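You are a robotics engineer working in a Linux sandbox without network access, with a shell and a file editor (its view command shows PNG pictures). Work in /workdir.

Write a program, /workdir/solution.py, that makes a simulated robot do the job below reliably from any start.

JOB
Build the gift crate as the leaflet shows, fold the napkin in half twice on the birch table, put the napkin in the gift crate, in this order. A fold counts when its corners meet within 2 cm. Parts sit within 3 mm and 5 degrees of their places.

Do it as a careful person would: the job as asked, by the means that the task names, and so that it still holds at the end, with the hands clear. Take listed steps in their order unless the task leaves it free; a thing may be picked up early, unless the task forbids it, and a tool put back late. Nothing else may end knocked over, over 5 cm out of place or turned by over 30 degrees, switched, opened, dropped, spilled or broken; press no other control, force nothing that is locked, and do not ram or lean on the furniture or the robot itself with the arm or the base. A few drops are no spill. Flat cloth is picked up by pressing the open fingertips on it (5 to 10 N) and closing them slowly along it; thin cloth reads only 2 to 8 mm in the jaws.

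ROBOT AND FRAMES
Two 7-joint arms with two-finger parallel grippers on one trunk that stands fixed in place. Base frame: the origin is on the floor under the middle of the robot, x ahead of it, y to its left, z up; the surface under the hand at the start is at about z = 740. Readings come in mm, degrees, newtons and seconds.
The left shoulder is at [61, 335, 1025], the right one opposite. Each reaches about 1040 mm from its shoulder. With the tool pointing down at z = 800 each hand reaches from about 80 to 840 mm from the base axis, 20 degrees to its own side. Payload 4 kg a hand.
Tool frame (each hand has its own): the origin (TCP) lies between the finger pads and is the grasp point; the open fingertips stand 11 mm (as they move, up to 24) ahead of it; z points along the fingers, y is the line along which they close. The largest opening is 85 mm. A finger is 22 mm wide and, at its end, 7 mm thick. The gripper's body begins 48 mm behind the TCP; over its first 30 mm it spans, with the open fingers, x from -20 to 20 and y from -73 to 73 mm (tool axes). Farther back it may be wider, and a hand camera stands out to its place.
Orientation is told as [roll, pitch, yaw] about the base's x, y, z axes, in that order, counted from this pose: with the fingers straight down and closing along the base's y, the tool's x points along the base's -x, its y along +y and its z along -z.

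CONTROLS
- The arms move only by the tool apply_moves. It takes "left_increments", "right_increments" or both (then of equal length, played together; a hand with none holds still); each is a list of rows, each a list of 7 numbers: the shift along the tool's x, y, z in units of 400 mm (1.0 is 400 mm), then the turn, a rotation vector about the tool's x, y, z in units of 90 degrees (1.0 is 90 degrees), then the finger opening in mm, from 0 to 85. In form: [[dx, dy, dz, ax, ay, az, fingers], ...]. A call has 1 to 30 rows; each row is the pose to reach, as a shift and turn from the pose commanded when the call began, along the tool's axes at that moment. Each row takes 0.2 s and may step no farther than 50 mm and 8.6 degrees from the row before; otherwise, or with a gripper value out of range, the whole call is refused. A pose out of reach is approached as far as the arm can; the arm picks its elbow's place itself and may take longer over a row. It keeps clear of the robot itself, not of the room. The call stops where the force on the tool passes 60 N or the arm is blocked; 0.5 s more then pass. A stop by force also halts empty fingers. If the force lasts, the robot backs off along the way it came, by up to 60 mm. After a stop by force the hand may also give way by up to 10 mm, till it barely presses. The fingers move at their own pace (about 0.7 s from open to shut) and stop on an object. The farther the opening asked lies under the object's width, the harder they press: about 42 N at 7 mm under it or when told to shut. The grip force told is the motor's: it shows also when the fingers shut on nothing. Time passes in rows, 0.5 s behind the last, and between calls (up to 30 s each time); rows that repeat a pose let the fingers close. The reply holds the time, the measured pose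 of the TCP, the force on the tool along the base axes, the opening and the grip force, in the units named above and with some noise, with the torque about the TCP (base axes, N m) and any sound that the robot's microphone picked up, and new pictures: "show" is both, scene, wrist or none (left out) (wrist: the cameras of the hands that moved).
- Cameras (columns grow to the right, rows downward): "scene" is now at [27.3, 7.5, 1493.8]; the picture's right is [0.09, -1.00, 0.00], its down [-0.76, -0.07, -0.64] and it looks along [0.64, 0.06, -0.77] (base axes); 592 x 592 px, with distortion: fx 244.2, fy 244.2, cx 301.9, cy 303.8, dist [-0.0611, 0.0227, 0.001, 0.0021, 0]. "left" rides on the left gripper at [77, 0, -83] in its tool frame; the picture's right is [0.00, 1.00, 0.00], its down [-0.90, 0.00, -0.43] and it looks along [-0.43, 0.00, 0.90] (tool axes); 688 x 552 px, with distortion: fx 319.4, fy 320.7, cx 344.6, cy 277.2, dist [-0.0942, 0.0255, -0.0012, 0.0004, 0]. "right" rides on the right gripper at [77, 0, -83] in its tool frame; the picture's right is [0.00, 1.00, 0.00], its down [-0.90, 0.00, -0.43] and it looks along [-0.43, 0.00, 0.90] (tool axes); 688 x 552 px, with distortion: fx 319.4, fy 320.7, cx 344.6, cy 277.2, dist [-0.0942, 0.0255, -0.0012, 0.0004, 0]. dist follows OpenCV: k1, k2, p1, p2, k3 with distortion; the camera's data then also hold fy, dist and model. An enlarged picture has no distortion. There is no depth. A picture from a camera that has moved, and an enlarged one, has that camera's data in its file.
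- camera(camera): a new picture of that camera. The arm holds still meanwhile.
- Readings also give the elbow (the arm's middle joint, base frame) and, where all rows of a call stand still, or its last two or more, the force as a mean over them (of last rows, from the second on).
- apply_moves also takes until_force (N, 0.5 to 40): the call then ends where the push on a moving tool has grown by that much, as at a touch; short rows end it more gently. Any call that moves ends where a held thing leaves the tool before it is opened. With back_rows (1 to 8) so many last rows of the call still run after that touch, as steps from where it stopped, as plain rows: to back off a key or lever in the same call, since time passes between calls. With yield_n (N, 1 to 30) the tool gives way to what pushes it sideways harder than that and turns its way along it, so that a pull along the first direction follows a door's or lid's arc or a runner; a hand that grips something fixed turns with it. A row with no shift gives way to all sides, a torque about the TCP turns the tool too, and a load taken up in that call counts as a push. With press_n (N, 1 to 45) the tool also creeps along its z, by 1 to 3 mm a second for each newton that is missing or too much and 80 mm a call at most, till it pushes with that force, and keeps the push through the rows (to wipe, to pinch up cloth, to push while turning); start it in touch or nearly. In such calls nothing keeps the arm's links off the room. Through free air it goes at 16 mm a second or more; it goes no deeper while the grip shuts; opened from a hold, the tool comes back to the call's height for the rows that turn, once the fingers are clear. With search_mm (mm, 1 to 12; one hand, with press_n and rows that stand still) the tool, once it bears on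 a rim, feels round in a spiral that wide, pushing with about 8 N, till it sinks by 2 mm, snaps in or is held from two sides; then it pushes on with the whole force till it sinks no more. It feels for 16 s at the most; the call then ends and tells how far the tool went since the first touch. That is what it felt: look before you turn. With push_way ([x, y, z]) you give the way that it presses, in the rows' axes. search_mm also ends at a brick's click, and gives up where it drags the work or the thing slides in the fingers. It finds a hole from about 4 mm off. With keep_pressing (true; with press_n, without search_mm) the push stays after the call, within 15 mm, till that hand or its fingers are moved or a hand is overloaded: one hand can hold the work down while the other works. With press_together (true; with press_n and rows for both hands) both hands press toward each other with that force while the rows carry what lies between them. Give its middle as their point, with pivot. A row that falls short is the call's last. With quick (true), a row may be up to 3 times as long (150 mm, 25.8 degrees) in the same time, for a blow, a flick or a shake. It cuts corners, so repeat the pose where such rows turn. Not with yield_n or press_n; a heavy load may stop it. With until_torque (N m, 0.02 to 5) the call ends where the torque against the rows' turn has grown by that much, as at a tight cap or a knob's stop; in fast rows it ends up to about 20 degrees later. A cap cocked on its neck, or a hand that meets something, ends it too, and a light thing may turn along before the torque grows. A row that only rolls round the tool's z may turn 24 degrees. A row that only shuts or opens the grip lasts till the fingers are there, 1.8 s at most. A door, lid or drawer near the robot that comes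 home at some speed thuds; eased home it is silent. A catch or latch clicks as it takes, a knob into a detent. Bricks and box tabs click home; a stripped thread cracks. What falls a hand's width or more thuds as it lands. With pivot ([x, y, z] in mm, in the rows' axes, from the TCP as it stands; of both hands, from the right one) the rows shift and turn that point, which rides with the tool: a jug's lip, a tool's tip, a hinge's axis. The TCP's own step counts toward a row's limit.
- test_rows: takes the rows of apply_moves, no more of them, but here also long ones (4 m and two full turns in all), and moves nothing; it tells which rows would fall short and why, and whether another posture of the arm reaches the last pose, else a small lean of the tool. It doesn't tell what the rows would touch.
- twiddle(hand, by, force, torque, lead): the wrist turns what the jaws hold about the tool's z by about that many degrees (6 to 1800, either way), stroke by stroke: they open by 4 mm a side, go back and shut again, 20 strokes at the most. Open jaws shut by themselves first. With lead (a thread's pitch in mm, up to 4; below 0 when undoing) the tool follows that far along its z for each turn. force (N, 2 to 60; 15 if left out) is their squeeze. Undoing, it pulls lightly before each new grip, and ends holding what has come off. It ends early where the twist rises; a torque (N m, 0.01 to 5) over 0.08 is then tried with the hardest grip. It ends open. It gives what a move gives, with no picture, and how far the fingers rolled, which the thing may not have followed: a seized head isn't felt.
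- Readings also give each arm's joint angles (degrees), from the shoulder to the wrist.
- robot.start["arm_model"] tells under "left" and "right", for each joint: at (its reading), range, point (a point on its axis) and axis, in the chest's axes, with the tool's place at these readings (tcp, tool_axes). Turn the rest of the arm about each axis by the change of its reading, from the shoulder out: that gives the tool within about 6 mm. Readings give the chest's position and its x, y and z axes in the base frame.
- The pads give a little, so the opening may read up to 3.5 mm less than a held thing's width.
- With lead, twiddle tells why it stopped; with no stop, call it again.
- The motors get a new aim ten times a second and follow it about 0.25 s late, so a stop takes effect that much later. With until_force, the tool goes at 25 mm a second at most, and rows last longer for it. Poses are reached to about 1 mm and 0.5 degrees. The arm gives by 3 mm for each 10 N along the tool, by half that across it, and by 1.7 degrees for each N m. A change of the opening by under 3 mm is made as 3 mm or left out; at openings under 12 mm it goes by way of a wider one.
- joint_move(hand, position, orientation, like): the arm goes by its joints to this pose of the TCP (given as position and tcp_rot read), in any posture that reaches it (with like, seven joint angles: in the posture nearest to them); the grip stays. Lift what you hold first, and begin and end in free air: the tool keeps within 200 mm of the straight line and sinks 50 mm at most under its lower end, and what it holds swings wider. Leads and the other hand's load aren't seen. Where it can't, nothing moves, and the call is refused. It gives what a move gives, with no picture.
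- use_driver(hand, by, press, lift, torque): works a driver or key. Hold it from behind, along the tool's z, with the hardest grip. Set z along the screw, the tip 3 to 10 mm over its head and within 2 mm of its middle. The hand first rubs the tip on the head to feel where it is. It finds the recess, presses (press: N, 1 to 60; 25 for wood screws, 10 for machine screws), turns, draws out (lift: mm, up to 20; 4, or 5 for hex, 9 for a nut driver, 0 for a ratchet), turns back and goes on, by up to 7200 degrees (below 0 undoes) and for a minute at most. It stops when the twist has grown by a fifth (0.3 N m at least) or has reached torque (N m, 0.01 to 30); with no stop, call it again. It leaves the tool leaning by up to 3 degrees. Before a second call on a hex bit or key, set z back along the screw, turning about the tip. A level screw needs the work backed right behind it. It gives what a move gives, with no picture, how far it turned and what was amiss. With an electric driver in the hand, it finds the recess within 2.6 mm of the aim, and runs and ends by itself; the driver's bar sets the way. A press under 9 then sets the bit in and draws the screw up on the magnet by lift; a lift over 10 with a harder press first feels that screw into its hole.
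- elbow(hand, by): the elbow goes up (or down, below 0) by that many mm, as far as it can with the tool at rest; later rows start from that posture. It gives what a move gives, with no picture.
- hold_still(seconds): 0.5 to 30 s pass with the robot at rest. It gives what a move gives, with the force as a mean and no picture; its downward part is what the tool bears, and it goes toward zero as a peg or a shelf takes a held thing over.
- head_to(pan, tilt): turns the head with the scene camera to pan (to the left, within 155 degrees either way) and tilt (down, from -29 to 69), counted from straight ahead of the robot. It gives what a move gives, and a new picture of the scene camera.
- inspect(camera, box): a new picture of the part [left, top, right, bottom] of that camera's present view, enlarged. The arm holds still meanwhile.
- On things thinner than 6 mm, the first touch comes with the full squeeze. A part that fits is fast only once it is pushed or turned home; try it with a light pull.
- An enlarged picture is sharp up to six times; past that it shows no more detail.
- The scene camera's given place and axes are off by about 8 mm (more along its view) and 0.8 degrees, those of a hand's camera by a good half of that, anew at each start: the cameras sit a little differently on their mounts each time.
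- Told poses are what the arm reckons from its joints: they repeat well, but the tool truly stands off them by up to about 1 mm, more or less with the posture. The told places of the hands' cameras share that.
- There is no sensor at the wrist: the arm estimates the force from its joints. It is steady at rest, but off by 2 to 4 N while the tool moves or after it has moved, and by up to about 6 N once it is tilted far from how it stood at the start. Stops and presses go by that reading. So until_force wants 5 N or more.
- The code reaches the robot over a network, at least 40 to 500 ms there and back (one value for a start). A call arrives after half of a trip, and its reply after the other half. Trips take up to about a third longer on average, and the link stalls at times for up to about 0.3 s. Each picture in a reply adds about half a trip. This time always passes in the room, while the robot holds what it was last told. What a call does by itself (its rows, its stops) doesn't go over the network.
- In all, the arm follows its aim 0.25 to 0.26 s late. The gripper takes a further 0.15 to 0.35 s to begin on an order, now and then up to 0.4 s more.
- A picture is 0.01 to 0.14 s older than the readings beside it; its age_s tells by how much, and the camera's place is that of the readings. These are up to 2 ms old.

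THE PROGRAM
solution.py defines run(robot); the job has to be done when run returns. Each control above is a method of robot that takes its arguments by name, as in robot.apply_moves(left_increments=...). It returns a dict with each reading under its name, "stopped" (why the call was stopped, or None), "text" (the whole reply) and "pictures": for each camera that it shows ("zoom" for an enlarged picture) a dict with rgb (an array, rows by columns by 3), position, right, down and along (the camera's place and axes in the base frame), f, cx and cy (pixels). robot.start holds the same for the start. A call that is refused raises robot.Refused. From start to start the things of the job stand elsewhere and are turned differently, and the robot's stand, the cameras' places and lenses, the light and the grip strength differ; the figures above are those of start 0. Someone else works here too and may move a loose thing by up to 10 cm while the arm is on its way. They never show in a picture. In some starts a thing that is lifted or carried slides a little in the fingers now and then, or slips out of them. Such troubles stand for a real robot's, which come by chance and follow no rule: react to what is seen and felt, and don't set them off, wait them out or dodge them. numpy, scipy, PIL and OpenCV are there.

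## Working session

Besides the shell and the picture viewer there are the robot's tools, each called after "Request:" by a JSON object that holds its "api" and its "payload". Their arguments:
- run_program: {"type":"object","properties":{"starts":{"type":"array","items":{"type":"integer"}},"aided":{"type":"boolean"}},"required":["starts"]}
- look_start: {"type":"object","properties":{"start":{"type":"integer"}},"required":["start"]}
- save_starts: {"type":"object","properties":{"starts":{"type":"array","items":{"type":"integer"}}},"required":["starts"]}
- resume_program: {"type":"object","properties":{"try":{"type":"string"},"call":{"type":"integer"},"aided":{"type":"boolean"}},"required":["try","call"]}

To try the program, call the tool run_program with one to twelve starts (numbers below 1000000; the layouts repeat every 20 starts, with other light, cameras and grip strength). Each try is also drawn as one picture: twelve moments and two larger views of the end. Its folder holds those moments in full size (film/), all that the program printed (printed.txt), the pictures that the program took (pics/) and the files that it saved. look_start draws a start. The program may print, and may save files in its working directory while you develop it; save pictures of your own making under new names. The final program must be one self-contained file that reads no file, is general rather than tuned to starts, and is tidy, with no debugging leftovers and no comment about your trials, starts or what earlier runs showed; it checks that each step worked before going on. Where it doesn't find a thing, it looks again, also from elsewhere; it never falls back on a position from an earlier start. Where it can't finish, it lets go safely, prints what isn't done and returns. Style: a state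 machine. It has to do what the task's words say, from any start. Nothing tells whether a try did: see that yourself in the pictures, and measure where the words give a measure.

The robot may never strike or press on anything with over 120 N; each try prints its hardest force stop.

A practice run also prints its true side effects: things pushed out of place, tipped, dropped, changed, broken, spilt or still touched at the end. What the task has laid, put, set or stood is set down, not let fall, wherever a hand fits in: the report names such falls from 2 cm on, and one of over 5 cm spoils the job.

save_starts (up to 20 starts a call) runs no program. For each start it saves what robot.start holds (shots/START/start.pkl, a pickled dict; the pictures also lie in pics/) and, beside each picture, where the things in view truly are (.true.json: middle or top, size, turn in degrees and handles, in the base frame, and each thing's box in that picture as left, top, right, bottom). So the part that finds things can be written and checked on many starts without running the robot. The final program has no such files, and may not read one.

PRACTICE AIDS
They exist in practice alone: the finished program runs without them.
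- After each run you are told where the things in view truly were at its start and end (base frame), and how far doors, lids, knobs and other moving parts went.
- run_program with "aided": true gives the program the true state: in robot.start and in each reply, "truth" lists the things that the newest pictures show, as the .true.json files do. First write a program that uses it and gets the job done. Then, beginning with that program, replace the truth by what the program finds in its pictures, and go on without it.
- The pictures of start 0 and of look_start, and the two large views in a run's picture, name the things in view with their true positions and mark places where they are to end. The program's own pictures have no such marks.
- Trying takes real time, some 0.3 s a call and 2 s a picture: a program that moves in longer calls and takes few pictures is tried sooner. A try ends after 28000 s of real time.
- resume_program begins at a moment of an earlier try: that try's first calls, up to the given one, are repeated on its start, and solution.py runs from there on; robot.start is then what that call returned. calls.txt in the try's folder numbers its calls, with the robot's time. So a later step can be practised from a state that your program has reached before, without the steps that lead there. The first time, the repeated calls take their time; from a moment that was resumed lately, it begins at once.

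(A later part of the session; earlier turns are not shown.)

```bash
cd /workdir; cat src/z_run.py; cat dev/nap.py; cat dev/util.py; cat dev/mk dev/see dev/off.py
```

```text
# ---------------------------------------------------------------- the job

class Work:
    """The hands, and what is known of the table and the things on it."""

    def __init__(self, robot):
        self.robot = robot
        self.left, self.right = Hand(robot, "left"), Hand(robot, "right")
        self.table_z = 740.0
        self.stand = self.crate = None
        self.progress = "nothing is built"
        self.visits = collections.Counter()

    def note_progress(self, text):
        self.progress = text
        self.visits.clear()
        dbg('==', text, self.right.reply['time_s'])

    def travel(self, hand, pose, lowest, opening=None, balls=HAND_BALLS):
        """To a pose, no lower than given on the way. Goes round the leaflet, and makes wide turns in the open."""
        start, end = ((at_height(p, max(p[2], lowest)), axes) for p, axes in (hand.pose, pose))
        spin = abs(hand.wrist_yaw(end[1]) - hand.wrist_yaw(start[1]))
        stops = [start, end]
        if dist(start[0][:2], end[0][:2]) < 5 and hand.position[2] > pose[0][2] and dist(start[1], end[1]) < 0.1:
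            stops = []
        elif self.stand:
            if spin > 60 and min(dist(p[:2], hand.shoulder[:2]) for p in (start[0], end[0])) < 320:
                open_spot = self.stand.in_front(np.array([450.0, end[0][1], max(start[0][2], end[0][2])]))
                stops = [start, (open_spot, start[1]), (open_spot, end[1]), end]
            gaps = [self.stand.gap_to_hand(*way, balls) for way in [start] + hand.path(stops, 15)]
            if min(gaps) < min(20, gaps[0] - 2, gaps[-1] - 2):
                stops[1:1] = [(self.stand.in_front(start[0]), start[1])]
                stops[-1:-1] = [(self.stand.in_front(end[0]), end[1])]
        hand.go(*stops, pose, opening=opening)

    def measure_crate(self, hand, view, guess, built, reach, pegs=(0, 1, 2, 3)):
        """Takes the crate's pose from its pegs, enlarging them if they are faint. Tells whether they showed."""
        crate, fits = fit_crate([view], guess, built, reach, pegs)
        dbg('crate', crate.middle, round(crate.yaw, 2), fits)
        if np.median(fits) < 0.3 or (len(pegs) == 2 and fits.min() < 0.3):
            zooms = [hand.look_closer(view, np.array([foot, foot + UP * PEG_HEIGHT]), 60)
                     for foot in guess.pegs()[list(pegs)]]
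            crate, fits = fit_crate(zooms, guess, built, reach, pegs)
            dbg('crate zoom', crate.middle, round(crate.yaw, 2), fits)
            if np.sort(fits)[len(pegs) // 4] < 0.22:
                return False
        self.crate = crate
        return True

    def locate_crate(self, hand, built, views=()):
        """Measures the crate from above; where it is not as last seen, looks for it. Returns the last picture."""
        stations = itertools.chain(views, STATIONS[1:] + STATIONS[:1])
        guess, reach = self.crate, 4
        while True:
            if guess:
                yaw = nearest_turn(guess.yaw, hand.wrist_yaw(hand.axes), 90)
                self.travel(hand, (guess.middle + UP * 180, tool_axes(yaw)), self.table_z + CARRY_HEIGHT,
                            min(hand.opening, SLAT_OPENING))
                view = hand.look()
                if self.measure_crate(hand, view, guess, built, reach):
                    return view
            view = next(stations, None)
            if view is None:
                raise Trouble("the crate was not found")
            if not isinstance(view, View):
                self.travel(hand, (np.array(view) + UP * self.table_z, tool_axes(-90)), self.table_z + CARRY_HEIGHT)
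                view = hand.look()
            grid = Grid((200, -500), (720, 280), self.table_z + BASE_HEIGHT, 2.5)
            guess, fit = find_crate(view, grid, built, self.crate.yaw if self.crate else 0.0)
            dbg('find crate', guess.middle, guess.yaw, fit)
            guess, reach = (guess if fit > 0.25 else None), 10


def run(robot):
    work = Work(robot)
    builder = Builder(work, None)
    work.left.rise(1060)
    work.left.go((np.array([400, 420, 1080.0]), tool_axes(40)))
    work.right.rise(1060)
    work.right.take_posture(np.array([450, -380, 1060.0]), -90)
    state = builder.get_to_know
    try:
        while state:
            work.visits[state.__name__] += 1
            if work.visits[state.__name__] > 8:
                raise Trouble(f"{state.__name__} keeps failing")
            try:
                dbg('-', state.__name__)
                state = state()
            except Interrupted as why:
                dbg('INTERRUPTED', why, st(work.right))
                state = state.__self__.recover
    except Trouble as trouble:
        print(f"Not finished: {trouble}; {work.progress}.")
def both(L,R,ls,rs,step=30.0,**kw):
    a=L.path(ls,step); b=R.path(rs,step); n=max(len(a),len(b))
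    def res(h,P):
        idx=np.round(np.linspace(0,len(P),n+1)[1:]).astype(int); Q=[h.pose]+P; return [Q[i] for i in idx]
    if len(ls)==1:
        def lin(h,stop):
            d=dist(stop[0],h.position); from scipy.spatial.transform import Slerp
            S=Slerp([0,1],Rotation.from_matrix([h.axes,stop[1]]))
            return [(h.position+(stop[0]-h.position)*t,S(t).as_matrix()) for t in np.arange(1,n+1)/n]
        a,b=lin(L,ls[0]),lin(R,rs[0])
    else: a,b=res(L,a),res(R,b)
    for k in range(0,n,28):
        r=L.robot.apply_moves(left_increments=[L.row(p) for p in a[k:k+28]],right_increments=[R.row(p) for p in b[k:k+28]],**kw)
        L.note(r); R.note(r)
        if r['stopped']: dbg('STOP',r['stopped']); return False
    return True
def pinch(h,p,axes,w0=60,press=7,dw=3,ztop=760):
    tip=axes[:,2]*fingertip_reach(w0)
    h.go((at_height(p,ztop+60)-tip,axes),opening=w0); h.go((at_height(p,ztop+6)-tip,axes),step=20)
    h.feel(at_height(p,735)-tip,axes,5,2.5); z=h.position[2]+tip[2]
    ws=[w0,w0]+list(np.arange(w0-dw,11,-dw)[:25])+[0,0,0]
    t0=h.reply['time_s']
    h.note(h.robot.apply_moves(**{h.side+'_increments':[[0,0,0,0,0,0,float(w)] for w in ws]},press_n=press)); h.opening=0
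    dbg('pinch',h.side,'touch tip z',round(z,1),'end tip z',round(h.position[2]-24,1),'w',h.width,'dt',round(h.reply['time_s']-t0,1))
    return h.width
def spy(robot,P,half=70):
    v=View(robot.start['pictures']['scene']) if 'scene' in robot.start['pictures'] else SCENE[0]
    u,w=v.project(np.array(P,float)); u=np.clip(u,half,592-half); w=np.clip(w,half,592-half)
    r=robot.inspect(camera='scene',box=[int(u-half),int(w-half),int(u+half),int(w+half)]); dbg('  nap',nap(r)); return r
def corners(robot):
    r=robot.camera(camera='scene'); SCENE[:]=[View(r['pictures']['scene'])]; t=thing(r,'napkin'); return np.array(t['own_corners'])
SCENE=[]
def tz(h,z): return at_height(h.position,z+24)
def hzoom(h,box=(230,200,460,384)): h.robot.inspect(camera=h.side,box=list(box))
def release(h,w=40,z=742):
    h.go((tz(h,z),h.axes),step=15); h.grip(w); h.go((tz(h,790),h.axes),step=15)
def tip(h): return h.position+h.axes[:,2]*24
def P(p,axes): return (np.array(p,float)-axes[:,2]*24,axes)
def flat(v): return unit(at_height(v,0))
def play(L,R,A,B,**kw):
    for k in range(0,len(A),28):
        r=L.robot.apply_moves(left_increments=[L.row(p) for p in A[k:k+28]],right_increments=[R.row(p) for p in B[k:k+28]],**kw)
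        L.note(r); R.note(r)
        if r['stopped']: dbg('STOP',r['stopped']); return False
    return True
def ways(L,R,ls,rs,step=25):
    from scipy.spatial.transform import Slerp
    A,B=[L.pose],[R.pose]
    for l,r in zip(ls,rs):
        a0,b0=A[-1],B[-1]
        n=int(np.ceil(max(dist(l[0],a0[0])/step,dist(r[0],b0[0])/step,*(np.degrees(Rotation.from_matrix(p[1].T@q[1]).magnitude())/7 for p,q in ((a0,l),(b0,r))),1e-3)))
        for X,p,q in ((A,a0,l),(B,b0,r)):
            S=Slerp([0,1],Rotation.from_matrix([p[1],q[1]]))
            X+=[(p[0]+(q[0]-p[0])*t,S(t).as_matrix()) for t in np.arange(1,n+1)/n]
    return play(L,R,A[1:],B[1:])
def outline(v):
    g=Grid((150,-50),(850,700),742,1.5); r,b=v.tints(g.points)
    m=(b<-0.62)&(r>0.1)&(r<0.45)&v.shows(g.points)&(v.colours(g.points).sum(-1)>90)
    m=ndimage.binary_opening(m,iterations=2); m=ndimage.binary_closing(m,iterations=6); m=ndimage.binary_fill_holes(m)
    l,n=ndimage.label(m); m=l==1+np.argmax(ndimage.sum(m,l,range(1,n+1)))
    return g.point(np.argwhere(m))
def extreme(pts,a):
    p=pts[np.argmax(pts@heading(a))]; near=pts[np.linalg.norm(pts-p,axis=1)<50]
    return p,flat(near.mean(0)-p)
def survey(L,p=(470,260,1040),yaw=90):
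    L.go((np.array(p,float),tool_axes(yaw)),opening=85); v=L.look(); dbg('  nap',nap(L.robot.camera(camera='scene'))); return outline(v)
def hang_lay(L,R,al,ar,xf=560,yc=270,xn=300,w=44,taut=None):
    robot=L.robot; d=dist(tip(L),tip(R)); d=min(d,taut or d)
    def at(x,z,d): return [P([x,yc+d/2,z],al)],[P([x,yc-d/2,z],ar)]
    ways(L,R,[P([*tip(L)[:2],800],L.axes)],[P([*tip(R)[:2],800],R.axes)])
    ways(L,R,*at(450,950,d)); ways(L,R,*at(480,1075,d))
    if taut: d=taut; ways(L,R,*at(480,1075,d))
    else:
        while d<300:
            A=[at(480,1075,d+3*k)[0][0] for k in range(1,16)]; B=[at(480,1075,d+3*k)[1][0] for k in range(1,16)]
            ok=play(L,R,A,B,until_force=6); d=dist(tip(L),tip(R)); dbg('stretch',d,L.reply['left_ft_force'],L.reply['right_ft_force'],L.width,R.width)
            if not ok: break
        d-=6
    ways(L,R,*at(xf,1075,d)); dbg(st(L));dbg(st(R)); corners(robot); spy(robot,[540,270,900],120)
    ways(L,R,*at(xf,1040,d),15); ways(L,R,*at(xn+10,770,d),15);ways(L,R,*at(xn,750,d),15)
    dbg(st(L));dbg(st(R)); spy(robot,[420,270,760],120)
    L.opening=R.opening=w; play(L,R,[L.pose]*3,[R.pose]*3)
    ways(L,R,*at(xn+20,900,d),20)
def snatch(h,p,axes,w0,z):
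    t=axes[:,2]*24
    h.go((at_height(p,850)-t,axes),opening=w0); h.go((at_height(p,z)-t,axes),step=12)
    h.note(h.robot.apply_moves(**{h.side+'_increments':[[0,0,0,0,0,0,float(w)] for w in list(np.arange(w0-8,11,-8))+[0,0,0]]})); h.opening=0
    dbg('snatch',h.width)
def spread(h,way,w=48,press=4,dw=4):
    h.feel(tz(h,735),h.axes,5,2.5); p0,ax=h.pose; dbg('touch',tip(h))
    rows=[]
    for x in [0]+list(np.arange(12,w+1,dw))+[w]:
        h.opening=float(x); rows.append(h.row((p0+way*x/2,ax)))
    h.note(h.robot.apply_moves(**{h.side+'_increments':rows},press_n=press)); dbg('spread',st(h))
def pinch2(L,R,pl,al,pr,ar,w0=44,press=7,dw=3,ztop=748):
    def T(p,ax,z): return (at_height(p,z)-ax[:,2]*fingertip_reach(w0),ax)
    L.go(T(pl,al,ztop+70),opening=w0); R.go(T(pr,ar,ztop+70),opening=w0)
    for h,p,ax in ((L,pl,al),(R,pr,ar)):
        h.go(T(p,ax,ztop+4),step=20); h.settle(*T(p,ax,ztop+4)); h.feel(*T(p,ax,735),5,2.5)
    ws=[w0,w0]+list(np.arange(w0-dw,11,-dw))+[0,0,0]; t0=L.reply['time_s']
    rows=[[0,0,0,0,0,0,float(w)] for w in ws]
    r=L.robot.apply_moves(left_increments=rows,right_increments=rows,press_n=press); L.note(r); R.note(r); L.opening=R.opening=0
    dbg('pinch2',tip(L),tip(R),L.width,R.width,round(r['time_s']-t0,1),r['left_ft_force'],r['right_ft_force'],r['stopped'])
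def spreadof(C): return max(dist(a,b) for a in C for b in C)

def cs(robot,tag=''):
    C=corners(robot); dbg(tag,C.astype(int).tolist(),'spread',round(spreadof(C))); return C
class Pair:
    def __init__(s,L,R):
        s.L,s.R=L,R; v=tip(L)-tip(R); s.a=yaw_of(v); s.d=np.linalg.norm(v[:2]); s.al,s.ar=L.axes,R.axes; s.c=(tip(L)+tip(R))/2
    def at(s,c,a=None,tilt=0,d=None):
        a=s.a if a is None else a; d=d or s.d; c=np.array(c,float); M=turn(heading(a),tilt)@turn(UP,a-s.a)
        return P(c+heading(a)*d/2,M@s.al),P(c-heading(a)*d/2,M@s.ar)
    def go(s,*stops,step=12):
        ps=[s.at(*k) for k in stops]; ok=ways(s.L,s.R,[p[0] for p in ps],[p[1] for p in ps],step)
        e=max(dist(s.L.position,ps[-1][0][0]),dist(s.R.position,ps[-1][1][0]))
        if e>5: dbg('SHORT',e,st(s.L),st(s.R))
    def open(s,w): s.L.opening=s.R.opening=w; play(s.L,s.R,[s.L.pose]*3,[s.R.pose]*3)
def thing(r,name):
    for t in r.get('truth',[]):
        if t['name']==name and 'centre' in t: return t
def nap(r):
    t=thing(r,'napkin')
    return None if t is None else (np.array(t['own_corners']).astype(int).tolist(),t['top_z'],t['lies_open'])
def dbg(*a):
    with open('log.txt','a') as f: print(*a,file=f)
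def st(h): return f"t={h.reply['time_s']} {h.side} p={h.position} rot={h.reply[h.side+'_tcp_rot']} F={h.reply[h.side+'_ft_force']} w={h.width} q={np.round(h.joints).astype(int).tolist()} stop={h.stopped and h.stopped[:90]}"
np.set_printoptions(precision=2,suppress=True,linewidth=200)
cd /workdir; cat src/[a-f]_*.py dev/util.py dev/nap.py dev/$1.py > solution.py; python3 -c "import solution"
# usage: see run n [cols] [width] [kind]
cd /workdir; d=$(ls -d runs/$(printf %03d $1)_start* | head -1); cat $d/log.txt; cat $d/printed.txt | tail -5; tail -1 $d/calls.txt; rm -f v/a.png; python3 dev/m.py v/a.png ${3:-3} ${4:-500} $(ls $d/pics/*${5:-zoom}.png | tail -$2)
import json,glob,os,pickle,sys,time
import numpy as np
from PIL import Image
def loadpic(png):
    d=json.load(open(png[:-4]+'.json')); d['rgb']=np.array(Image.open(png).convert('RGB')); return d
def pics(run,kind='*'): return sorted(glob.glob(f'runs/{run}/pics/*_{kind}.png'))
def truth(s): return json.load(open(f'shots/{s%20}/pics/000_scene.true.json'))['things']
for f in sorted(glob.glob('src/*.py')): exec(compile(open(f).read(),f,'exec'))
np.set_printoptions(precision=2,suppress=True,linewidth=200)
def save(name,img):
    img=np.asarray(img)
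    if img.dtype!=np.uint8: img=np.clip(img,0,255).astype(np.uint8)
    Image.fromarray(img).save(name)
def tile(ims,cols):
    h=max(i.shape[0] for i in ims); w=max(i.shape[1] for i in ims); rows=(len(ims)+cols-1)//cols
    W=np.zeros((rows*h,cols*w,3),np.uint8)
    for k,i in enumerate(ims):
        if i.ndim==2: i=np.dstack([i]*3)
        W[(k//cols)*h:(k//cols)*h+i.shape[0],(k%cols)*w:(k%cols)*w+i.shape[1]]=np.clip(i,0,255)
    return W
import re
def run_mount(run):
    for l in open(f'runs/{run}/log.txt'):
        if l.startswith('mount'): return np.array(re.findall(r'-?\d+\.?\d*',l[l.index('['):l.index(']')]),float)
def run_start(run): return int(run.split('start')[1])
def runs_of(*n): return [os.path.basename(d) for k in n for d in sorted(glob.glob(f'runs/{k:03d}_start*'))]
def tslat(t):
    c=np.array(t['centre'])+UP*4.8; return Slat(t['name'].split()[0],[c+heading(t['yaw'])*104*e for e in (-1,1)])
def tcrate(s):
    c=[t for t in truth(s) if t['name']=='gift crate' and 'centre' in t][0]; return Crate(at_height(c['centre'],751),c['yaw']+90)
def tstand(s):
    l=[t for t in truth(s) if t['name']=='crate leaflet'][0]; a=l['yaw']+90
    return Stand(at_height(np.array(l['centre'])-heading(a)*93-heading(a+90)*210,740),a)
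def tool_of(v):
    told=np.column_stack([v.picture[k] for k in ("right","down","along")])
    a=np.radians(25.5); C=np.array([[0,1,0],[-np.cos(a),0,-np.sin(a)],[-np.sin(a),0,np.cos(a)]]).T
    axes=told@C.T; return np.array(v.picture['position'])-axes@[77,0,-83],axes
def held_pics(run):
    m=run_mount(run); P=pics(run,'right'); cast=colour_cast(View(loadpic(P[2]),m),tstand(run_start(run))); out=[]
    for p in P:
        z=json.load(open(p[:-4]+'.json'))['position'][2]
        if 885<z<945:
            v=View(loadpic(p),m,cast); pos,ax=tool_of(v); v.name=p
            for c in ('purple','orange'):
                if paint(v,pos+np.array([[x,y,17] for x in (30,50,70) for y in (-5,5)])@ax.T,c).mean()>0.8: out.append((v,(pos,ax),c))
    return out
```

```bash
cd /workdir; cat src/c_crate.py; cat src/f_build.py
```

```text
# ---------------------------------------------------------------- seeing the crate

BASE_SIDE, BASE_HEIGHT = 236.0, 11.0
PEG_RADIUS, PEG_HEIGHT, PEG_TIP_RADIUS, PEG_TAPER = 2.8, 49.0, 1.4, 4.0

# The leaflet's steps 2 to 6, slat by slat: colour, layer, and the side's direction from the crate's middle.
LEAFLET = [(colour, layer, side)
           for layer, colour in enumerate(("purple", "orange", "purple", "orange", "purple"))
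           for side in ((0, 180) if colour == "purple" else (90, 270))]


class Crate:
    """The crate's base: the middle of its upper face, and its turn (0 when square to the robot)."""

    def __init__(self, middle, yaw):
        self.middle, self.yaw = np.array(middle, float), float(yaw)

    def pegs(self):
        return np.array([self.middle + heading(self.yaw + 45 + 90 * k) * HOLE_SPAN / np.sqrt(2) for k in range(4)])

    def place_of(self, step):
        colour, layer, side = LEAFLET[step]
        middle = self.middle + heading(self.yaw + side) * HOLE_SPAN / 2 + UP * SLAT_HEIGHT * (layer + 1)
        return Slat(colour, [middle + heading(self.yaw + side + 90) * HOLE_SPAN / 2 * end for end in (-1, 1)])

    def covers(self, points, margin=0.0):
        offset = np.asarray(points)[..., :2] - self.middle[:2]
        return np.maximum(*(abs(offset @ heading(self.yaw + a)[:2]) for a in (0, 90))) < BASE_SIDE / 2 + margin


def slid_mean(image, offsets):
    """For each cell, the mean of the image at these offsets (in cells) from it."""
    offsets = np.round(offsets).astype(int)
    pad = int(abs(offsets).max())
    wide = np.pad(image, pad)
    rows, columns = image.shape
    return sum(wide[pad + r:pad + r + rows, pad + c:pad + c + columns] for r, c in offsets) / len(offsets)


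def find_crate(view, grid, built, about_yaw):
    """Rough pose of the crate, by its base's outline or the slats already on it, and the fit (up to 1)."""
    colours = view.colours(grid.points)
    red, blue = view.tints(grid.points)
    seen = view.shows(grid.points)
    light = colours.sum(-1) > 0.45 * np.percentile(colours.sum(-1)[seen], 80)
    wood = (seen & light & (red > -0.1) & (red < 0.27) & (blue < -0.07)).astype(np.float32)
    wood = cv2.blur(wood, (int(130 / grid.step),) * 2, borderType=cv2.BORDER_CONSTANT)
    slopes = np.array(np.gradient(colours, axis=(0, 1))) / (colours.mean(-1, keepdims=True) + 12)
    steps = range(max(0, built - 4), built)
    paints = [paint(view, grid.points + UP * SLAT_HEIGHT * (LEAFLET[s][1] + 1), LEAFLET[s][0]) for s in steps]
    shares = np.linspace(0.04, 0.96, 12)[:, None]
    best = (-1.0, None)
    for yaw in about_yaw + np.arange(-45, 45, 1.5):
        terms = []
        for step, painted in zip(steps, paints):
            holes = Crate(np.zeros(3), yaw).place_of(step).holes[:, :2]
            terms.append(slid_mean(painted, (holes[0] + (holes[1] - holes[0]) * shares) / grid.step))
        for side in range(0, 360, 90) if built < 3 else ():
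            out, along = heading(yaw + side)[:2], heading(yaw + side + 90)[:2]
            edge, clutter = (np.linalg.norm(slopes[0] * d[0] + slopes[1] * d[1], axis=-1) for d in (out, along))
            edges = seen * (edge - clutter) / (edge + clutter + 0.05)
            terms.append(slid_mean(edges, (out / 2 + along * (shares - 0.5)) * BASE_SIDE / grid.step))
        fits = (np.mean(terms, 0) * 2 + np.min(terms, 0)) / 3 * ramp(wood, 0.3, 0.7)
        if fits.max() > best[0]:
            best = (float(fits.max()), Crate(grid.point(peak(fits)), yaw))
    return best[1], best[0]


def peg_outline(view, foot, covered):
    """Points and tangents of what the camera sees of a peg above the height that slats cover."""
    toward = unit((view.position - foot) * [1, 1, 0])
    aside = np.cross(UP, toward)
    angles = np.linspace(0, 2 * np.pi, 20, endpoint=False)[:, None]
    spokes = np.cos(angles) * toward + np.sin(angles) * aside
    points, tangents = [foot + UP * PEG_HEIGHT + PEG_TIP_RADIUS * spokes], [np.cross(UP, spokes)]
    heights = np.linspace(covered + 1, PEG_HEIGHT - PEG_TAPER, 14)[:, None]
    for side in (-1, 1):
        points.append(foot + side * PEG_RADIUS * aside + UP * heights)
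        tangents.append(np.tile(UP, (len(heights), 1)))
    return np.concatenate(points), np.concatenate(tangents)


def peg_in_hole(view, foot, slat_top):
    """How well the picture shows a peg's tip standing out of a slat."""
    points, tangents = peg_outline(view, foot, min(slat_top - foot[2], PEG_HEIGHT - PEG_TAPER - 2))
    return float(view.outline_fit(points, tangents, square_of_shifts(5, 0.5), 0.03).max())


def fit_crate(views, crate, built, reach, pegs):
    """The crate's exact pose from its pegs, within reach (mm) of a guess, and each peg's fit."""
    covered = SLAT_HEIGHT * ((built + 1) // 2)
    maps = []
    for k in pegs:
        foot = crate.pegs()[k]
        tip = foot + UP * PEG_HEIGHT
        for view in views:
            if view.shows(np.array([tip, foot + UP * covered]), 6).all():
                span = np.ceil(1.6 * reach / view.mm_per_pixel(tip))
                step = max(0.5, span / 30)
                fits = view.outline_fit(*peg_outline(view, foot, covered), square_of_shifts(span, step), 0.03)
                maps.append((k, view, span, step, fits))
    if not maps:
        return crate, np.zeros(len(pegs))
    arms = crate.pegs() - crate.middle

    def peg_fits(changes):
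        found = np.zeros((4, len(changes)))
        for k, view, span, step, fits in maps:
            tip = crate.pegs()[k] + UP * PEG_HEIGHT
            moved = changes * [1, 1, 0] + changes[:, 2:] * unit(np.cross(UP, arms[k]))
            cells = (view.project(tip + moved) - view.project(tip) + span) / step
            found[k] += ndimage.map_coordinates(fits, cells.T, order=1) / sum(m[0] == k for m in maps)
        return found

    change = np.zeros(3)
    for span, step in ((reach, max(0.4, reach / 16)), (0.7, 0.1)):
        changes = change + np.array(list(itertools.product(np.arange(-span, span + step / 2, step), repeat=3)))
        change = changes[np.argmax(peg_fits(changes).sum(0))]
    yaw = crate.yaw + np.degrees(change[2] / np.linalg.norm(arms[0]))
    return Crate(crate.middle + change * [1, 1, 0], yaw), peg_fits(change[None])[list(pegs), 0]


def slat_sits(view, place):
    """Whether a slat shows at its place, and not farther out as it would if it sat higher."""
    along = np.linspace(-85, 85, 18)[:, None]
    away = np.sign((place.middle - view.position) @ place.axes()[:, 1])
    upon = paint(view, place.points(along, [-4.0, 0.0, 4.0]), place.colour)
    beyond = paint(view, place.points(along, away * (SLAT_WIDTH / 2 + 3)), place.colour)
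    return upon.mean(0).min() > 0.6 and beyond.mean() < 0.3


# ---------------------------------------------------------------- the leaflet, which stands in the way

STAND_WIDTH, STAND_DEPTH, STAND_HEIGHT = 420.0, 193.0, 265.0
UP_FACE = unit([STAND_DEPTH / 2, 0, STAND_HEIGHT])

# Balls (x, y, z, radius in the tool's frame) that take in the gripper, its camera and the wrist.
HAND_BALLS = np.array([[0, 0, 0, 25], [0, -43, -62, 23], [0, 43, -62, 23], [77, 0, -95, 30],
                       [0, 0, -120, 48], [0, 0, -200, 48], [0, 0, -290, 50]], float)


class Stand:
    """The leaflet, which stands like a tent: the right end of its front foot, and its turn."""

    def __init__(self, corner, yaw):
        self.corner, self.axes = np.array(corner, float), turn(UP, yaw)

    def gap_to(self, points):
        x, y, z = np.moveaxis((points - self.corner) @ self.axes, -1, 0)
        out, up = unit([STAND_HEIGHT, STAND_DEPTH / 2])
        face = np.maximum((abs(x - STAND_DEPTH / 2) - STAND_DEPTH / 2) * out + z * up, z - STAND_HEIGHT)
        return np.hypot(np.maximum(face, 0), np.maximum(abs(y - STAND_WIDTH / 2) - STAND_WIDTH / 2, 0))

    def gap_to_hand(self, position, axes, balls=HAND_BALLS):
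        return float((self.gap_to(position + balls[:, :3] @ axes.T) - balls[:, 3]).min())

    def in_front(self, position, room=140.0):
        """The nearest point with that much room to the line of the front foot."""
        return position - self.axes[:, 0] * max(0.0, (position - self.corner) @ self.axes[:, 0] + room)


def paper(red, blue):
    return ramp(abs(red), 0.17, 0.11) * ramp(abs(blue), 0.18, 0.11)


def find_stand(views, table_z):
    """The leaflet by its lower and right edges, where paper meets wood, and by its print; with the fit (up to 1)."""
    feet = np.linspace(15, STAND_WIDTH / 2, 8)[:, None] * [0, 1, 0]
    sides = np.linspace(12, 100, 6)[:, None] * UP_FACE
    face = (sides[:, None] + feet).reshape(-1, 3)
    best = np.array([640.0, -220.0, 0.0])
    for span, step, yaws, margin in ((210, 7, np.arange(-15, 16, 3.0), 9), (12, 1.5, np.arange(-3, 3.1, 0.75), 3)):
        on_paper = np.concatenate([feet + margin * UP_FACE, sides + [0, margin, 0]])
        on_wood = np.concatenate([feet - [margin, 0, 0], sides - [0, margin, 0]])
        corners = Grid(best - span, best + span, table_z, step).points.reshape(-1, 1, 3)
        fits = np.zeros((len(yaws), len(corners)))
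        for fit, yaw in zip(fits, best[2] + yaws):
            inner, outer, print_ = (corners + points @ turn(UP, yaw).T for points in (on_paper, on_wood, face))
            edges = inked = 0.0
            for view in views:
                (red, blue), (_, wood_blue) = view.tints(inner), view.tints(outer)
                edges = np.maximum(edges, ramp(blue - wood_blue, 0.03, 0.2) * paper(red, blue) * view.shows(inner))
                inked = np.maximum(inked, ((1 - paper(*view.tints(print_))) * view.shows(print_)).mean(1))
            fit += np.sqrt(edges[:, :len(feet)].mean(1) * edges[:, len(feet):].mean(1)) * ramp(inked, 0.05, 0.2)
        k, c = np.unravel_index(np.argmax(fits), fits.shape)
        best = np.array([*corners[c, 0, :2], best[2] + yaws[k]])
    return Stand(at_height(best, table_z), best[2]), float(fits.max())


def colour_cast(view, stand):
    """The tints that a camera gives to the leaflet's white paper."""
    spots = np.arange(10, 200, 6.0)[:, None, None] * UP_FACE + np.arange(10, STAND_WIDTH - 5, 6.0)[:, None] * [0, 1, 0]
    spots = stand.corner + spots.reshape(-1, 3) @ stand.axes.T
    darkest, brightest = view.colours(spots).min(-1), view.colours(spots).max(-1)
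    usable = view.shows(spots) & (paper(*view.tints(spots)) > 0.5) & (brightest < 250)
    if usable.sum() < 50:
        return view.cast
    return view.cast + np.median(view.tints(spots[usable & (darkest > 0.7 * np.median(darkest[usable]))]), 1)


# ---------------------------------------------------------------- building the crate

SLAT_OPENING = 26.0     # the open fingers fit between two slats in a row
GRIP_DEPTH = 7.5        # how far the fingertips reach down a slat's sides
GRIP_OFFSET = 18.0      # from the slat's middle toward the camera, which then sees a hole
CARRY_HEIGHT = 112.0    # of the TCP over the table: a held slat passes over the pegs

# Where the right hand looks for things from, as (x, y, height over the table); the first two mostly show all.
STATIONS = [(450, -380, 320), (430, -100, 320), (380, -560, 320), (620, -430, 330), (330, -200, 320), (420, 120, 320)]


def planned_hold(colour, offset, lean):
    """A slat in the tool's frame, gripped off its middle and with the hand leaning along it."""
    along, down = turn([0, 1, 0], lean)[:, [0, 2]].T
    middle = fingertip_reach(SLAT_WIDTH) * UP + down * (11 * abs(along[2]) - GRIP_DEPTH) - along * offset
    return Slat(colour, [middle + along * HOLE_SPAN / 2 * end for end in (-1, 1)])


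def pose_for(slat, hold):
    """The tool's pose at which a slat held that way lies at the given place."""
    axes = slat.axes() @ hold.axes(-UP).T
    return slat.middle - axes @ hold.middle, axes


def raised(pose, by):
    return pose[0] + UP * by, pose[1]


class Builder:
    """The states that build the crate with the right hand. Each returns the state that follows."""

    def __init__(self, work, then):
        self.work, self.hand, self.then = work, work.right, then
        self.step = 0           # slats in place
        self.loose = []         # slats seen lying about
        self.vacated = []       # level places from which slats were taken
        self.blocked = []       # points beside which the fingers did not get down
        self.slat = self.hold = self.grasp = self.place = None
        self.misses = 0

    @property
    def colour(self):
        return LEAFLET[self.step][0]

    def built(self):
        return [self.work.crate.place_of(step) for step in range(self.step)]

    def travel(self, pose, opening=None):
        balls = HAND_BALLS
        if self.hold:
            balls = np.vstack([balls, np.column_stack([np.linspace(*self.hold.holes, 7), np.full(7, 16.0)])])
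        self.work.travel(self.hand, pose, self.work.table_z + CARRY_HEIGHT, opening, balls)

    def look_from(self, station):
        x, y, height = station
        self.travel((np.array([x, y, self.work.table_z + height], float), tool_axes(-90)), 85)
        return self.hand.look()

    def note_slats(self, view):
        """Adds the slats in a view to those known; of two sightings the more complete one is kept."""
        grid = Grid((150, -750), (900, 350), self.work.table_z + 15, 2.5)
        for slat in find_slats(view, grid, self.built()):
            twins = [k for k in self.loose if k.colour == slat.colour and abs(k.along @ slat.along) > 0.98
                     and k.gap_to(slat.middle) < 10]
            if not twins or dist(*slat.holes) > dist(*twins[0].holes) + 8:
                self.loose = [k for k in self.loose if k not in twins] + [slat]

    def get_to_know(self):
        """Finds the slats, sets the hand's camera right by their holes, and finds the leaflet."""
        work, views = self.work, []
        self.loose = []
        for station in STATIONS:
            views.append(self.look_from(station))
            self.note_slats(views[-1])
            if len(views) >= 2 and len(self.loose) >= 6:
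                stand, fit = find_stand(views, work.table_z)
                if fit > 0.5:
                    break
        else:
            raise Trouble("the slats or the leaflet were not found")
        work.stand, self.hand.cast = stand, colour_cast(views[1], stand)
        middle = np.median([slat.middle for slat in self.loose], 0)
        for yaw, lean, shift in ((-90, 20, (20, 40, 125)), (-130, -22, (30, 0, 175)), (-180, 0, (0, 0, 145)),
                                 (-20, 0, (0, 0, 165)), (-90, 0, (20, 20, 145))):
            self.travel((middle + shift, tool_axes(yaw, lean)))
            views.append(self.hand.look())
        mount, holes = calibrate(views[-5:], self.loose)
        dbg('mount', mount, len(holes), np.median(holes[:, 2]), 'stand', work.stand.corner, fit, self.hand.cast)
        if len(holes) < 8:
            return self.get_to_know
        self.hand.mount = mount
        work.table_z = float(np.median(holes[:, 2])) - SLAT_HEIGHT - BOARD_HEIGHT
        self.loose = []
        for view in views[:-5]:
            view.set_mount(mount)
            view.cast = self.hand.cast
            self.note_slats(view)
        work.stand, _ = find_stand(views[:-5], work.table_z)
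        work.locate_crate(self.hand, 0, views[1:2])
        return self.choose_slat

    def survey(self):
        """Looks for the loose slats anew."""
        self.hold, self.loose, self.blocked = None, [], []
        self.work.locate_crate(self.hand, self.step)
        for station in STATIONS:
            self.note_slats(self.look_from(station))
            if len(self.loose) >= len(LEAFLET) - self.step and any(k.colour == self.colour for k in self.loose):
                break
        if not any(slat.colour == self.colour for slat in self.loose):
            raise Trouble(f"no loose {self.colour} slat was found")
        return self.choose_slat

    def best_grasp(self, slat, room=None):
        """The cheapest way to take a slat, as (cost, slat with its second hole on the camera's side, hold).

        room tells how much free room lies round points at the slat's level.
        """
        best = (np.inf, None, None)
        for way, offset, lean in itertools.product((slat, slat.reversed()),
                                                   (GRIP_OFFSET, 32, 0, -35, 60, -70, 85, -90, 110, -110),
                                                   (0, 12, -12, 20, -20, 28, -28, -36)):
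            hold = planned_hold(slat.colour, offset, lean)
            position, axes = pose_for(way, hold)
            cost = abs(offset - GRIP_OFFSET) / 40 + abs(lean) / 10 + 4 * (not self.fit_to_place(hold))
            cost += abs(self.hand.wrist_yaw(axes) + 110) / 200
            cost += sum(8 * max(0.0, 1 - dist(way.points(offset)[:2], spot[:2]) / 130) for spot in self.blocked)
            if cost >= best[0] or not self.hand.reaches(position, axes):
                continue
            cost += max(0.0, 14 - self.work.stand.gap_to_hand(position, axes)) * 1.5
            if self.work.crate.covers(position + axes @ [77, 0, -83], 35) and lean > 12:
                cost += 6
            if room:
                fingers = way.points(offset + np.array([-11, 0, 11])[:, None], [-20, -13, 13, 20])
                cost += max(0.0, 3 - room(fingers).min()) * 3
            if cost < best[0]:
                best = (cost, way, hold)
        return best

    @staticmethod
    def fit_to_place(hold):
        """Whether a slat held this way can be measured and threaded onto the pegs."""
        return 5 < -hold.middle[0] < 55 and abs(hold.along[2]) < 0.16 and hold.middle[2] < 26

    def choose_slat(self):
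        """Chooses the easiest slat of the colour that the leaflet asks for next."""
        fitting = [slat for slat in self.loose if slat.colour == self.colour]
        if not fitting:
            return self.survey
        middle = np.median([slat.middle for slat in self.loose], 0)
        plans = [(self.best_grasp(slat), slat) for slat in fitting]
        (cost, way, _), chosen = min(plans, key=lambda plan: plan[0][0] + dist(plan[1].middle, middle) / 200)
        if way is None:
            raise Trouble("a slat lies out of reach")
        self.loose.remove(chosen)
        self.slat = way
        return self.inspect_slat

    def look_at_slat(self, aside, height):
        """A picture from above the slat, as low as the arm and the leaflet allow, and the slat in it."""
        axes = tool_axes(yaw_of(self.slat.along) + 180)
        shifts = [aside, -aside, aside / 2, -aside / 2, 0.0]
        for z, shift in itertools.product(self.slat.middle[2] + height + np.arange(0, 200, 20), shifts):
            position = at_height(self.slat.points(0.0, shift * np.sign(self.slat.axes()[0, 1] + 1e-6)), z)
            if self.hand.reaches(position, axes) and self.work.stand.gap_to_hand(position, axes) > 18:
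                break
        self.travel((position, axes), 80)
        view = self.hand.look()
        grid = Grid(self.slat.middle - 190, self.slat.middle + 190, self.slat.middle[2], 1.5)
        near = [slat for slat in find_slats(view, grid, self.built(), [self.colour])
                if self.slat.gap_to(slat.holes).mean() < 20]
        seen = min(near, key=lambda slat: self.slat.gap_to(slat.holes).mean(), default=None)
        if seen and dist(seen.middle, self.slat.middle) > 10:
            self.slat, self.blocked = seen if seen.along @ self.slat.along > 0 else seen.reversed(), []
        return view, seen

    def inspect_slat(self):
        """Measures the chosen slat from two sides and plans the grasp."""
        tries = self.work.visits["inspect_slat"]
        sightings = [self.look_at_slat(55 * (-1) ** tries, 145), self.look_at_slat(0, 100 + 10 * tries)]
        slat = all(rough for _, rough in sightings) and measure_slat(sightings)
        if not slat:
            dbg('not measured', [r and r.holes for _, r in sightings])
            return self.survey
        view = sightings[1][0]
        grid = Grid(slat.middle - 150, slat.middle + 150, slat.middle[2], 1.0)
        taken = np.maximum(paint(view, grid.points, "purple"), paint(view, grid.points, "orange")) > 0.5
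        taken = ndimage.binary_opening(taken & (slat.gap_to(grid.points) > 2.5), iterations=2)
        taken[0, 0] = True
        room = ndimage.distance_transform_edt(~taken)
        cost, self.slat, self.grasp = self.best_grasp(slat, lambda points: grid.read(room, points))
        if self.slat is None:
            raise Trouble("a slat lies out of reach")
        dbg('slat', self.colour, self.slat.holes.ravel(), 'cost', cost, 'hold', self.grasp.middle, self.grasp.along)
        return self.take_slat

    def take_slat(self):
        hand, pose = self.hand, pose_for(self.slat, self.grasp)
        self.travel(raised(pose, 45), SLAT_OPENING)
        hand.go(raised(pose, 16), step=20)
        hand.settle(*raised(pose, 16))
        hand.feel(*pose)
        dbg('down', pose[0], st(hand))
        if hand.position[2] > pose[0][2] + 3.5:
            self.blocked.append(hand.position + hand.axes[:, 2] * fingertip_reach(SLAT_OPENING))
            hand.go(raised(pose, 45))
            return self.inspect_slat
        hand.grip(0)
        dbg('grip', st(hand))
        if not 7 < hand.width < SLAT_WIDTH + 2.5:
            hand.grip(SLAT_OPENING)
            hand.go(raised(pose, 45))
            return self.survey
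        if abs(self.slat.along[2]) < 0.01 and not self.work.crate.covers(self.slat.holes).any():
            self.vacated.append(self.slat)
        self.hold, self.blocked = self.grasp, []
        hand.go(raised(pose, 25), step=12)
        return self.aim_slat if self.fit_to_place(self.hold) else self.regrip_slat

    def check_hold(self, view):
        """Measures how the slat lies in the fingers. Tells whether it is fit to be threaded."""
        if self.hand.width < 7:
            raise Interrupted("the slat has left the fingers")
        self.hold, whole = see_held_slat(view, self.hand.pose, self.hold) or (self.hold, False)
        dbg('held', self.hold.middle, self.hold.along * 100, whole)
        return whole and self.fit_to_place(self.hold)

    def regrip_slat(self):
        """Sets the slat down where another has lain, to take it again in the usual way."""
        hand = self.hand
        if abs(self.hold.along[2]) < 0.16:
            self.check_hold(hand.look())
        spots = [way for spot in self.vacated for way in (spot, spot.reversed())
                 if all(other.gap_to(np.linspace(*spot.holes, 20)).min() > 14 for other in self.loose)
                 and hand.reaches(*pose_for(way, self.hold))
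                 and self.work.stand.gap_to_hand(*pose_for(way, self.hold)) > 14]
        if not spots:
            raise Trouble("there is no place to set a slat down")
        spot = min(spots, key=lambda way: self.best_grasp(way)[0] + dist(pose_for(way, self.hold)[1], hand.axes) / 5)
        pose = pose_for(spot, self.hold)
        self.travel(raised(pose, 45))
        hand.go(raised(pose, 14), step=20)
        hand.feel(*raised(pose, -4))
        dbg('set down', pose[0], st(hand))
        hand.grip(SLAT_OPENING)
        self.hold = None
        hand.go(raised(pose, 45), step=20)
        self.vacated = [other for other in self.vacated if dist(other.middle, spot.middle) > 1]
        self.slat = self.best_grasp(spot)[1]
        return self.inspect_slat

    def aim_slat(self):
        """Measures the slat and the pegs in one picture, from over the crate's middle."""
        work, hand = self.work, self.hand
        side = work.crate.place_of(self.step)
        way = min((side, side.reversed()), key=lambda way: abs(hand.wrist_yaw(pose_for(way, self.hold)[1]) + 135))
        over_middle = Slat(self.colour, way.holes - way.middle + at_height(work.crate.middle, work.table_z + 98))
        position, axes = pose_for(over_middle, planned_hold(self.colour, 0, 0))
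        self.travel((position + axes[:, 0] * GRIP_OFFSET, axes))
        view = hand.look()
        if not self.check_hold(view):
            return self.regrip_slat
        near = [k for k, peg in enumerate(work.crate.pegs()) if (peg - work.crate.middle) @ way.along > 0]
        if not work.measure_crate(hand, view, work.crate, self.step, 4, near):
            work.locate_crate(hand, self.step)
            if dist(work.crate.place_of(self.step).holes, side.holes) > 6:
                return self.aim_slat
        self.place = work.crate.place_of(self.step)
        if self.place.along @ way.along < 0:
            self.place = self.place.reversed()
        return self.thread_slat

    def thread_slat(self):
        """Lowers the slat until the pegs' tips stand in its holes, and checks that they do."""
        hand, crate = self.hand, self.work.crate
        position, axes = pose_for(self.place, self.hold)
        if self.misses > 1:
            position = position + heading(110 * self.misses) * 1.5
        on_tips = crate.middle[2] + PEG_HEIGHT + SLAT_HEIGHT - self.place.middle[2]
        above = raised((position, axes), on_tips + 6)
        hand.go((at_height(position, max(hand.position[2], above[0][2])), axes), above, step=25)
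        hand.settle(*above)
        dbg('hover', hand.position - above[0], np.degrees(Rotation.from_matrix(axes @ hand.axes.T).as_rotvec()))
        before = self.hold
        hand.feel(*raised((position, axes), on_tips - 11))
        dbg('thread', hand.position - position, on_tips, st(hand))
        view = hand.look()
        fit_to_go_on = self.check_hold(view)
        height = hand.position[2] - position[2]
        peg = at_height(self.place.holes[1], crate.middle[2])
        in_hole = peg_in_hole(view, peg, self.place.middle[2] + height)
        dbg('in hole', in_hole)
        if fit_to_go_on and height < on_tips - 6 and abs(self.hold.along[2] - before.along[2]) < 0.045 and in_hole > 0.1:
            return self.seat_slat
        self.misses += 1
        hand.go(raised((position, axes), on_tips + 25), step=10)
        return self.aim_slat

    def seat_slat(self):
        """Lowers the slat along the pegs until it rests, and lets go."""
        hand = self.hand
        seat = at_height(hand.position, pose_for(self.place, self.hold)[0][2])
        for _ in range(3):
            hand.feel(seat - UP * 2, hand.axes, 7, 3.5)
            dbg('seat', hand.position - seat, st(hand))
            if hand.position[2] < seat[2] + 2.5:
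                break
        hand.grip(SLAT_OPENING)
        self.hold = None
        hand.go(raised(hand.pose, 20), step=10)
        return self.check_slat

    def check_slat(self):
        """Looks at the crate from above: every slat so far has to sit in its place."""
        work = self.work
        view = work.locate_crate(self.hand, self.step + 1)
        if not slat_sits(view, work.crate.place_of(self.step)):
            dbg('does not sit')
            return self.survey
        self.step, self.misses = self.step + 1, 0
        work.note_progress(f"{self.step} of {len(LEAFLET)} slats are in place")
        return self.choose_slat if self.step < len(LEAFLET) else self.then

    def recover(self):
        """After a stopped move: carries on with the slat if it is still held, else looks round."""
        self.hand.rise(self.hand.position[2] + 30)
        if self.hold and self.hand.width > 7:
            return self.aim_slat if self.fit_to_place(self.hold) else self.regrip_slat
        return self.survey if self.work.crate else self.get_to_know
```

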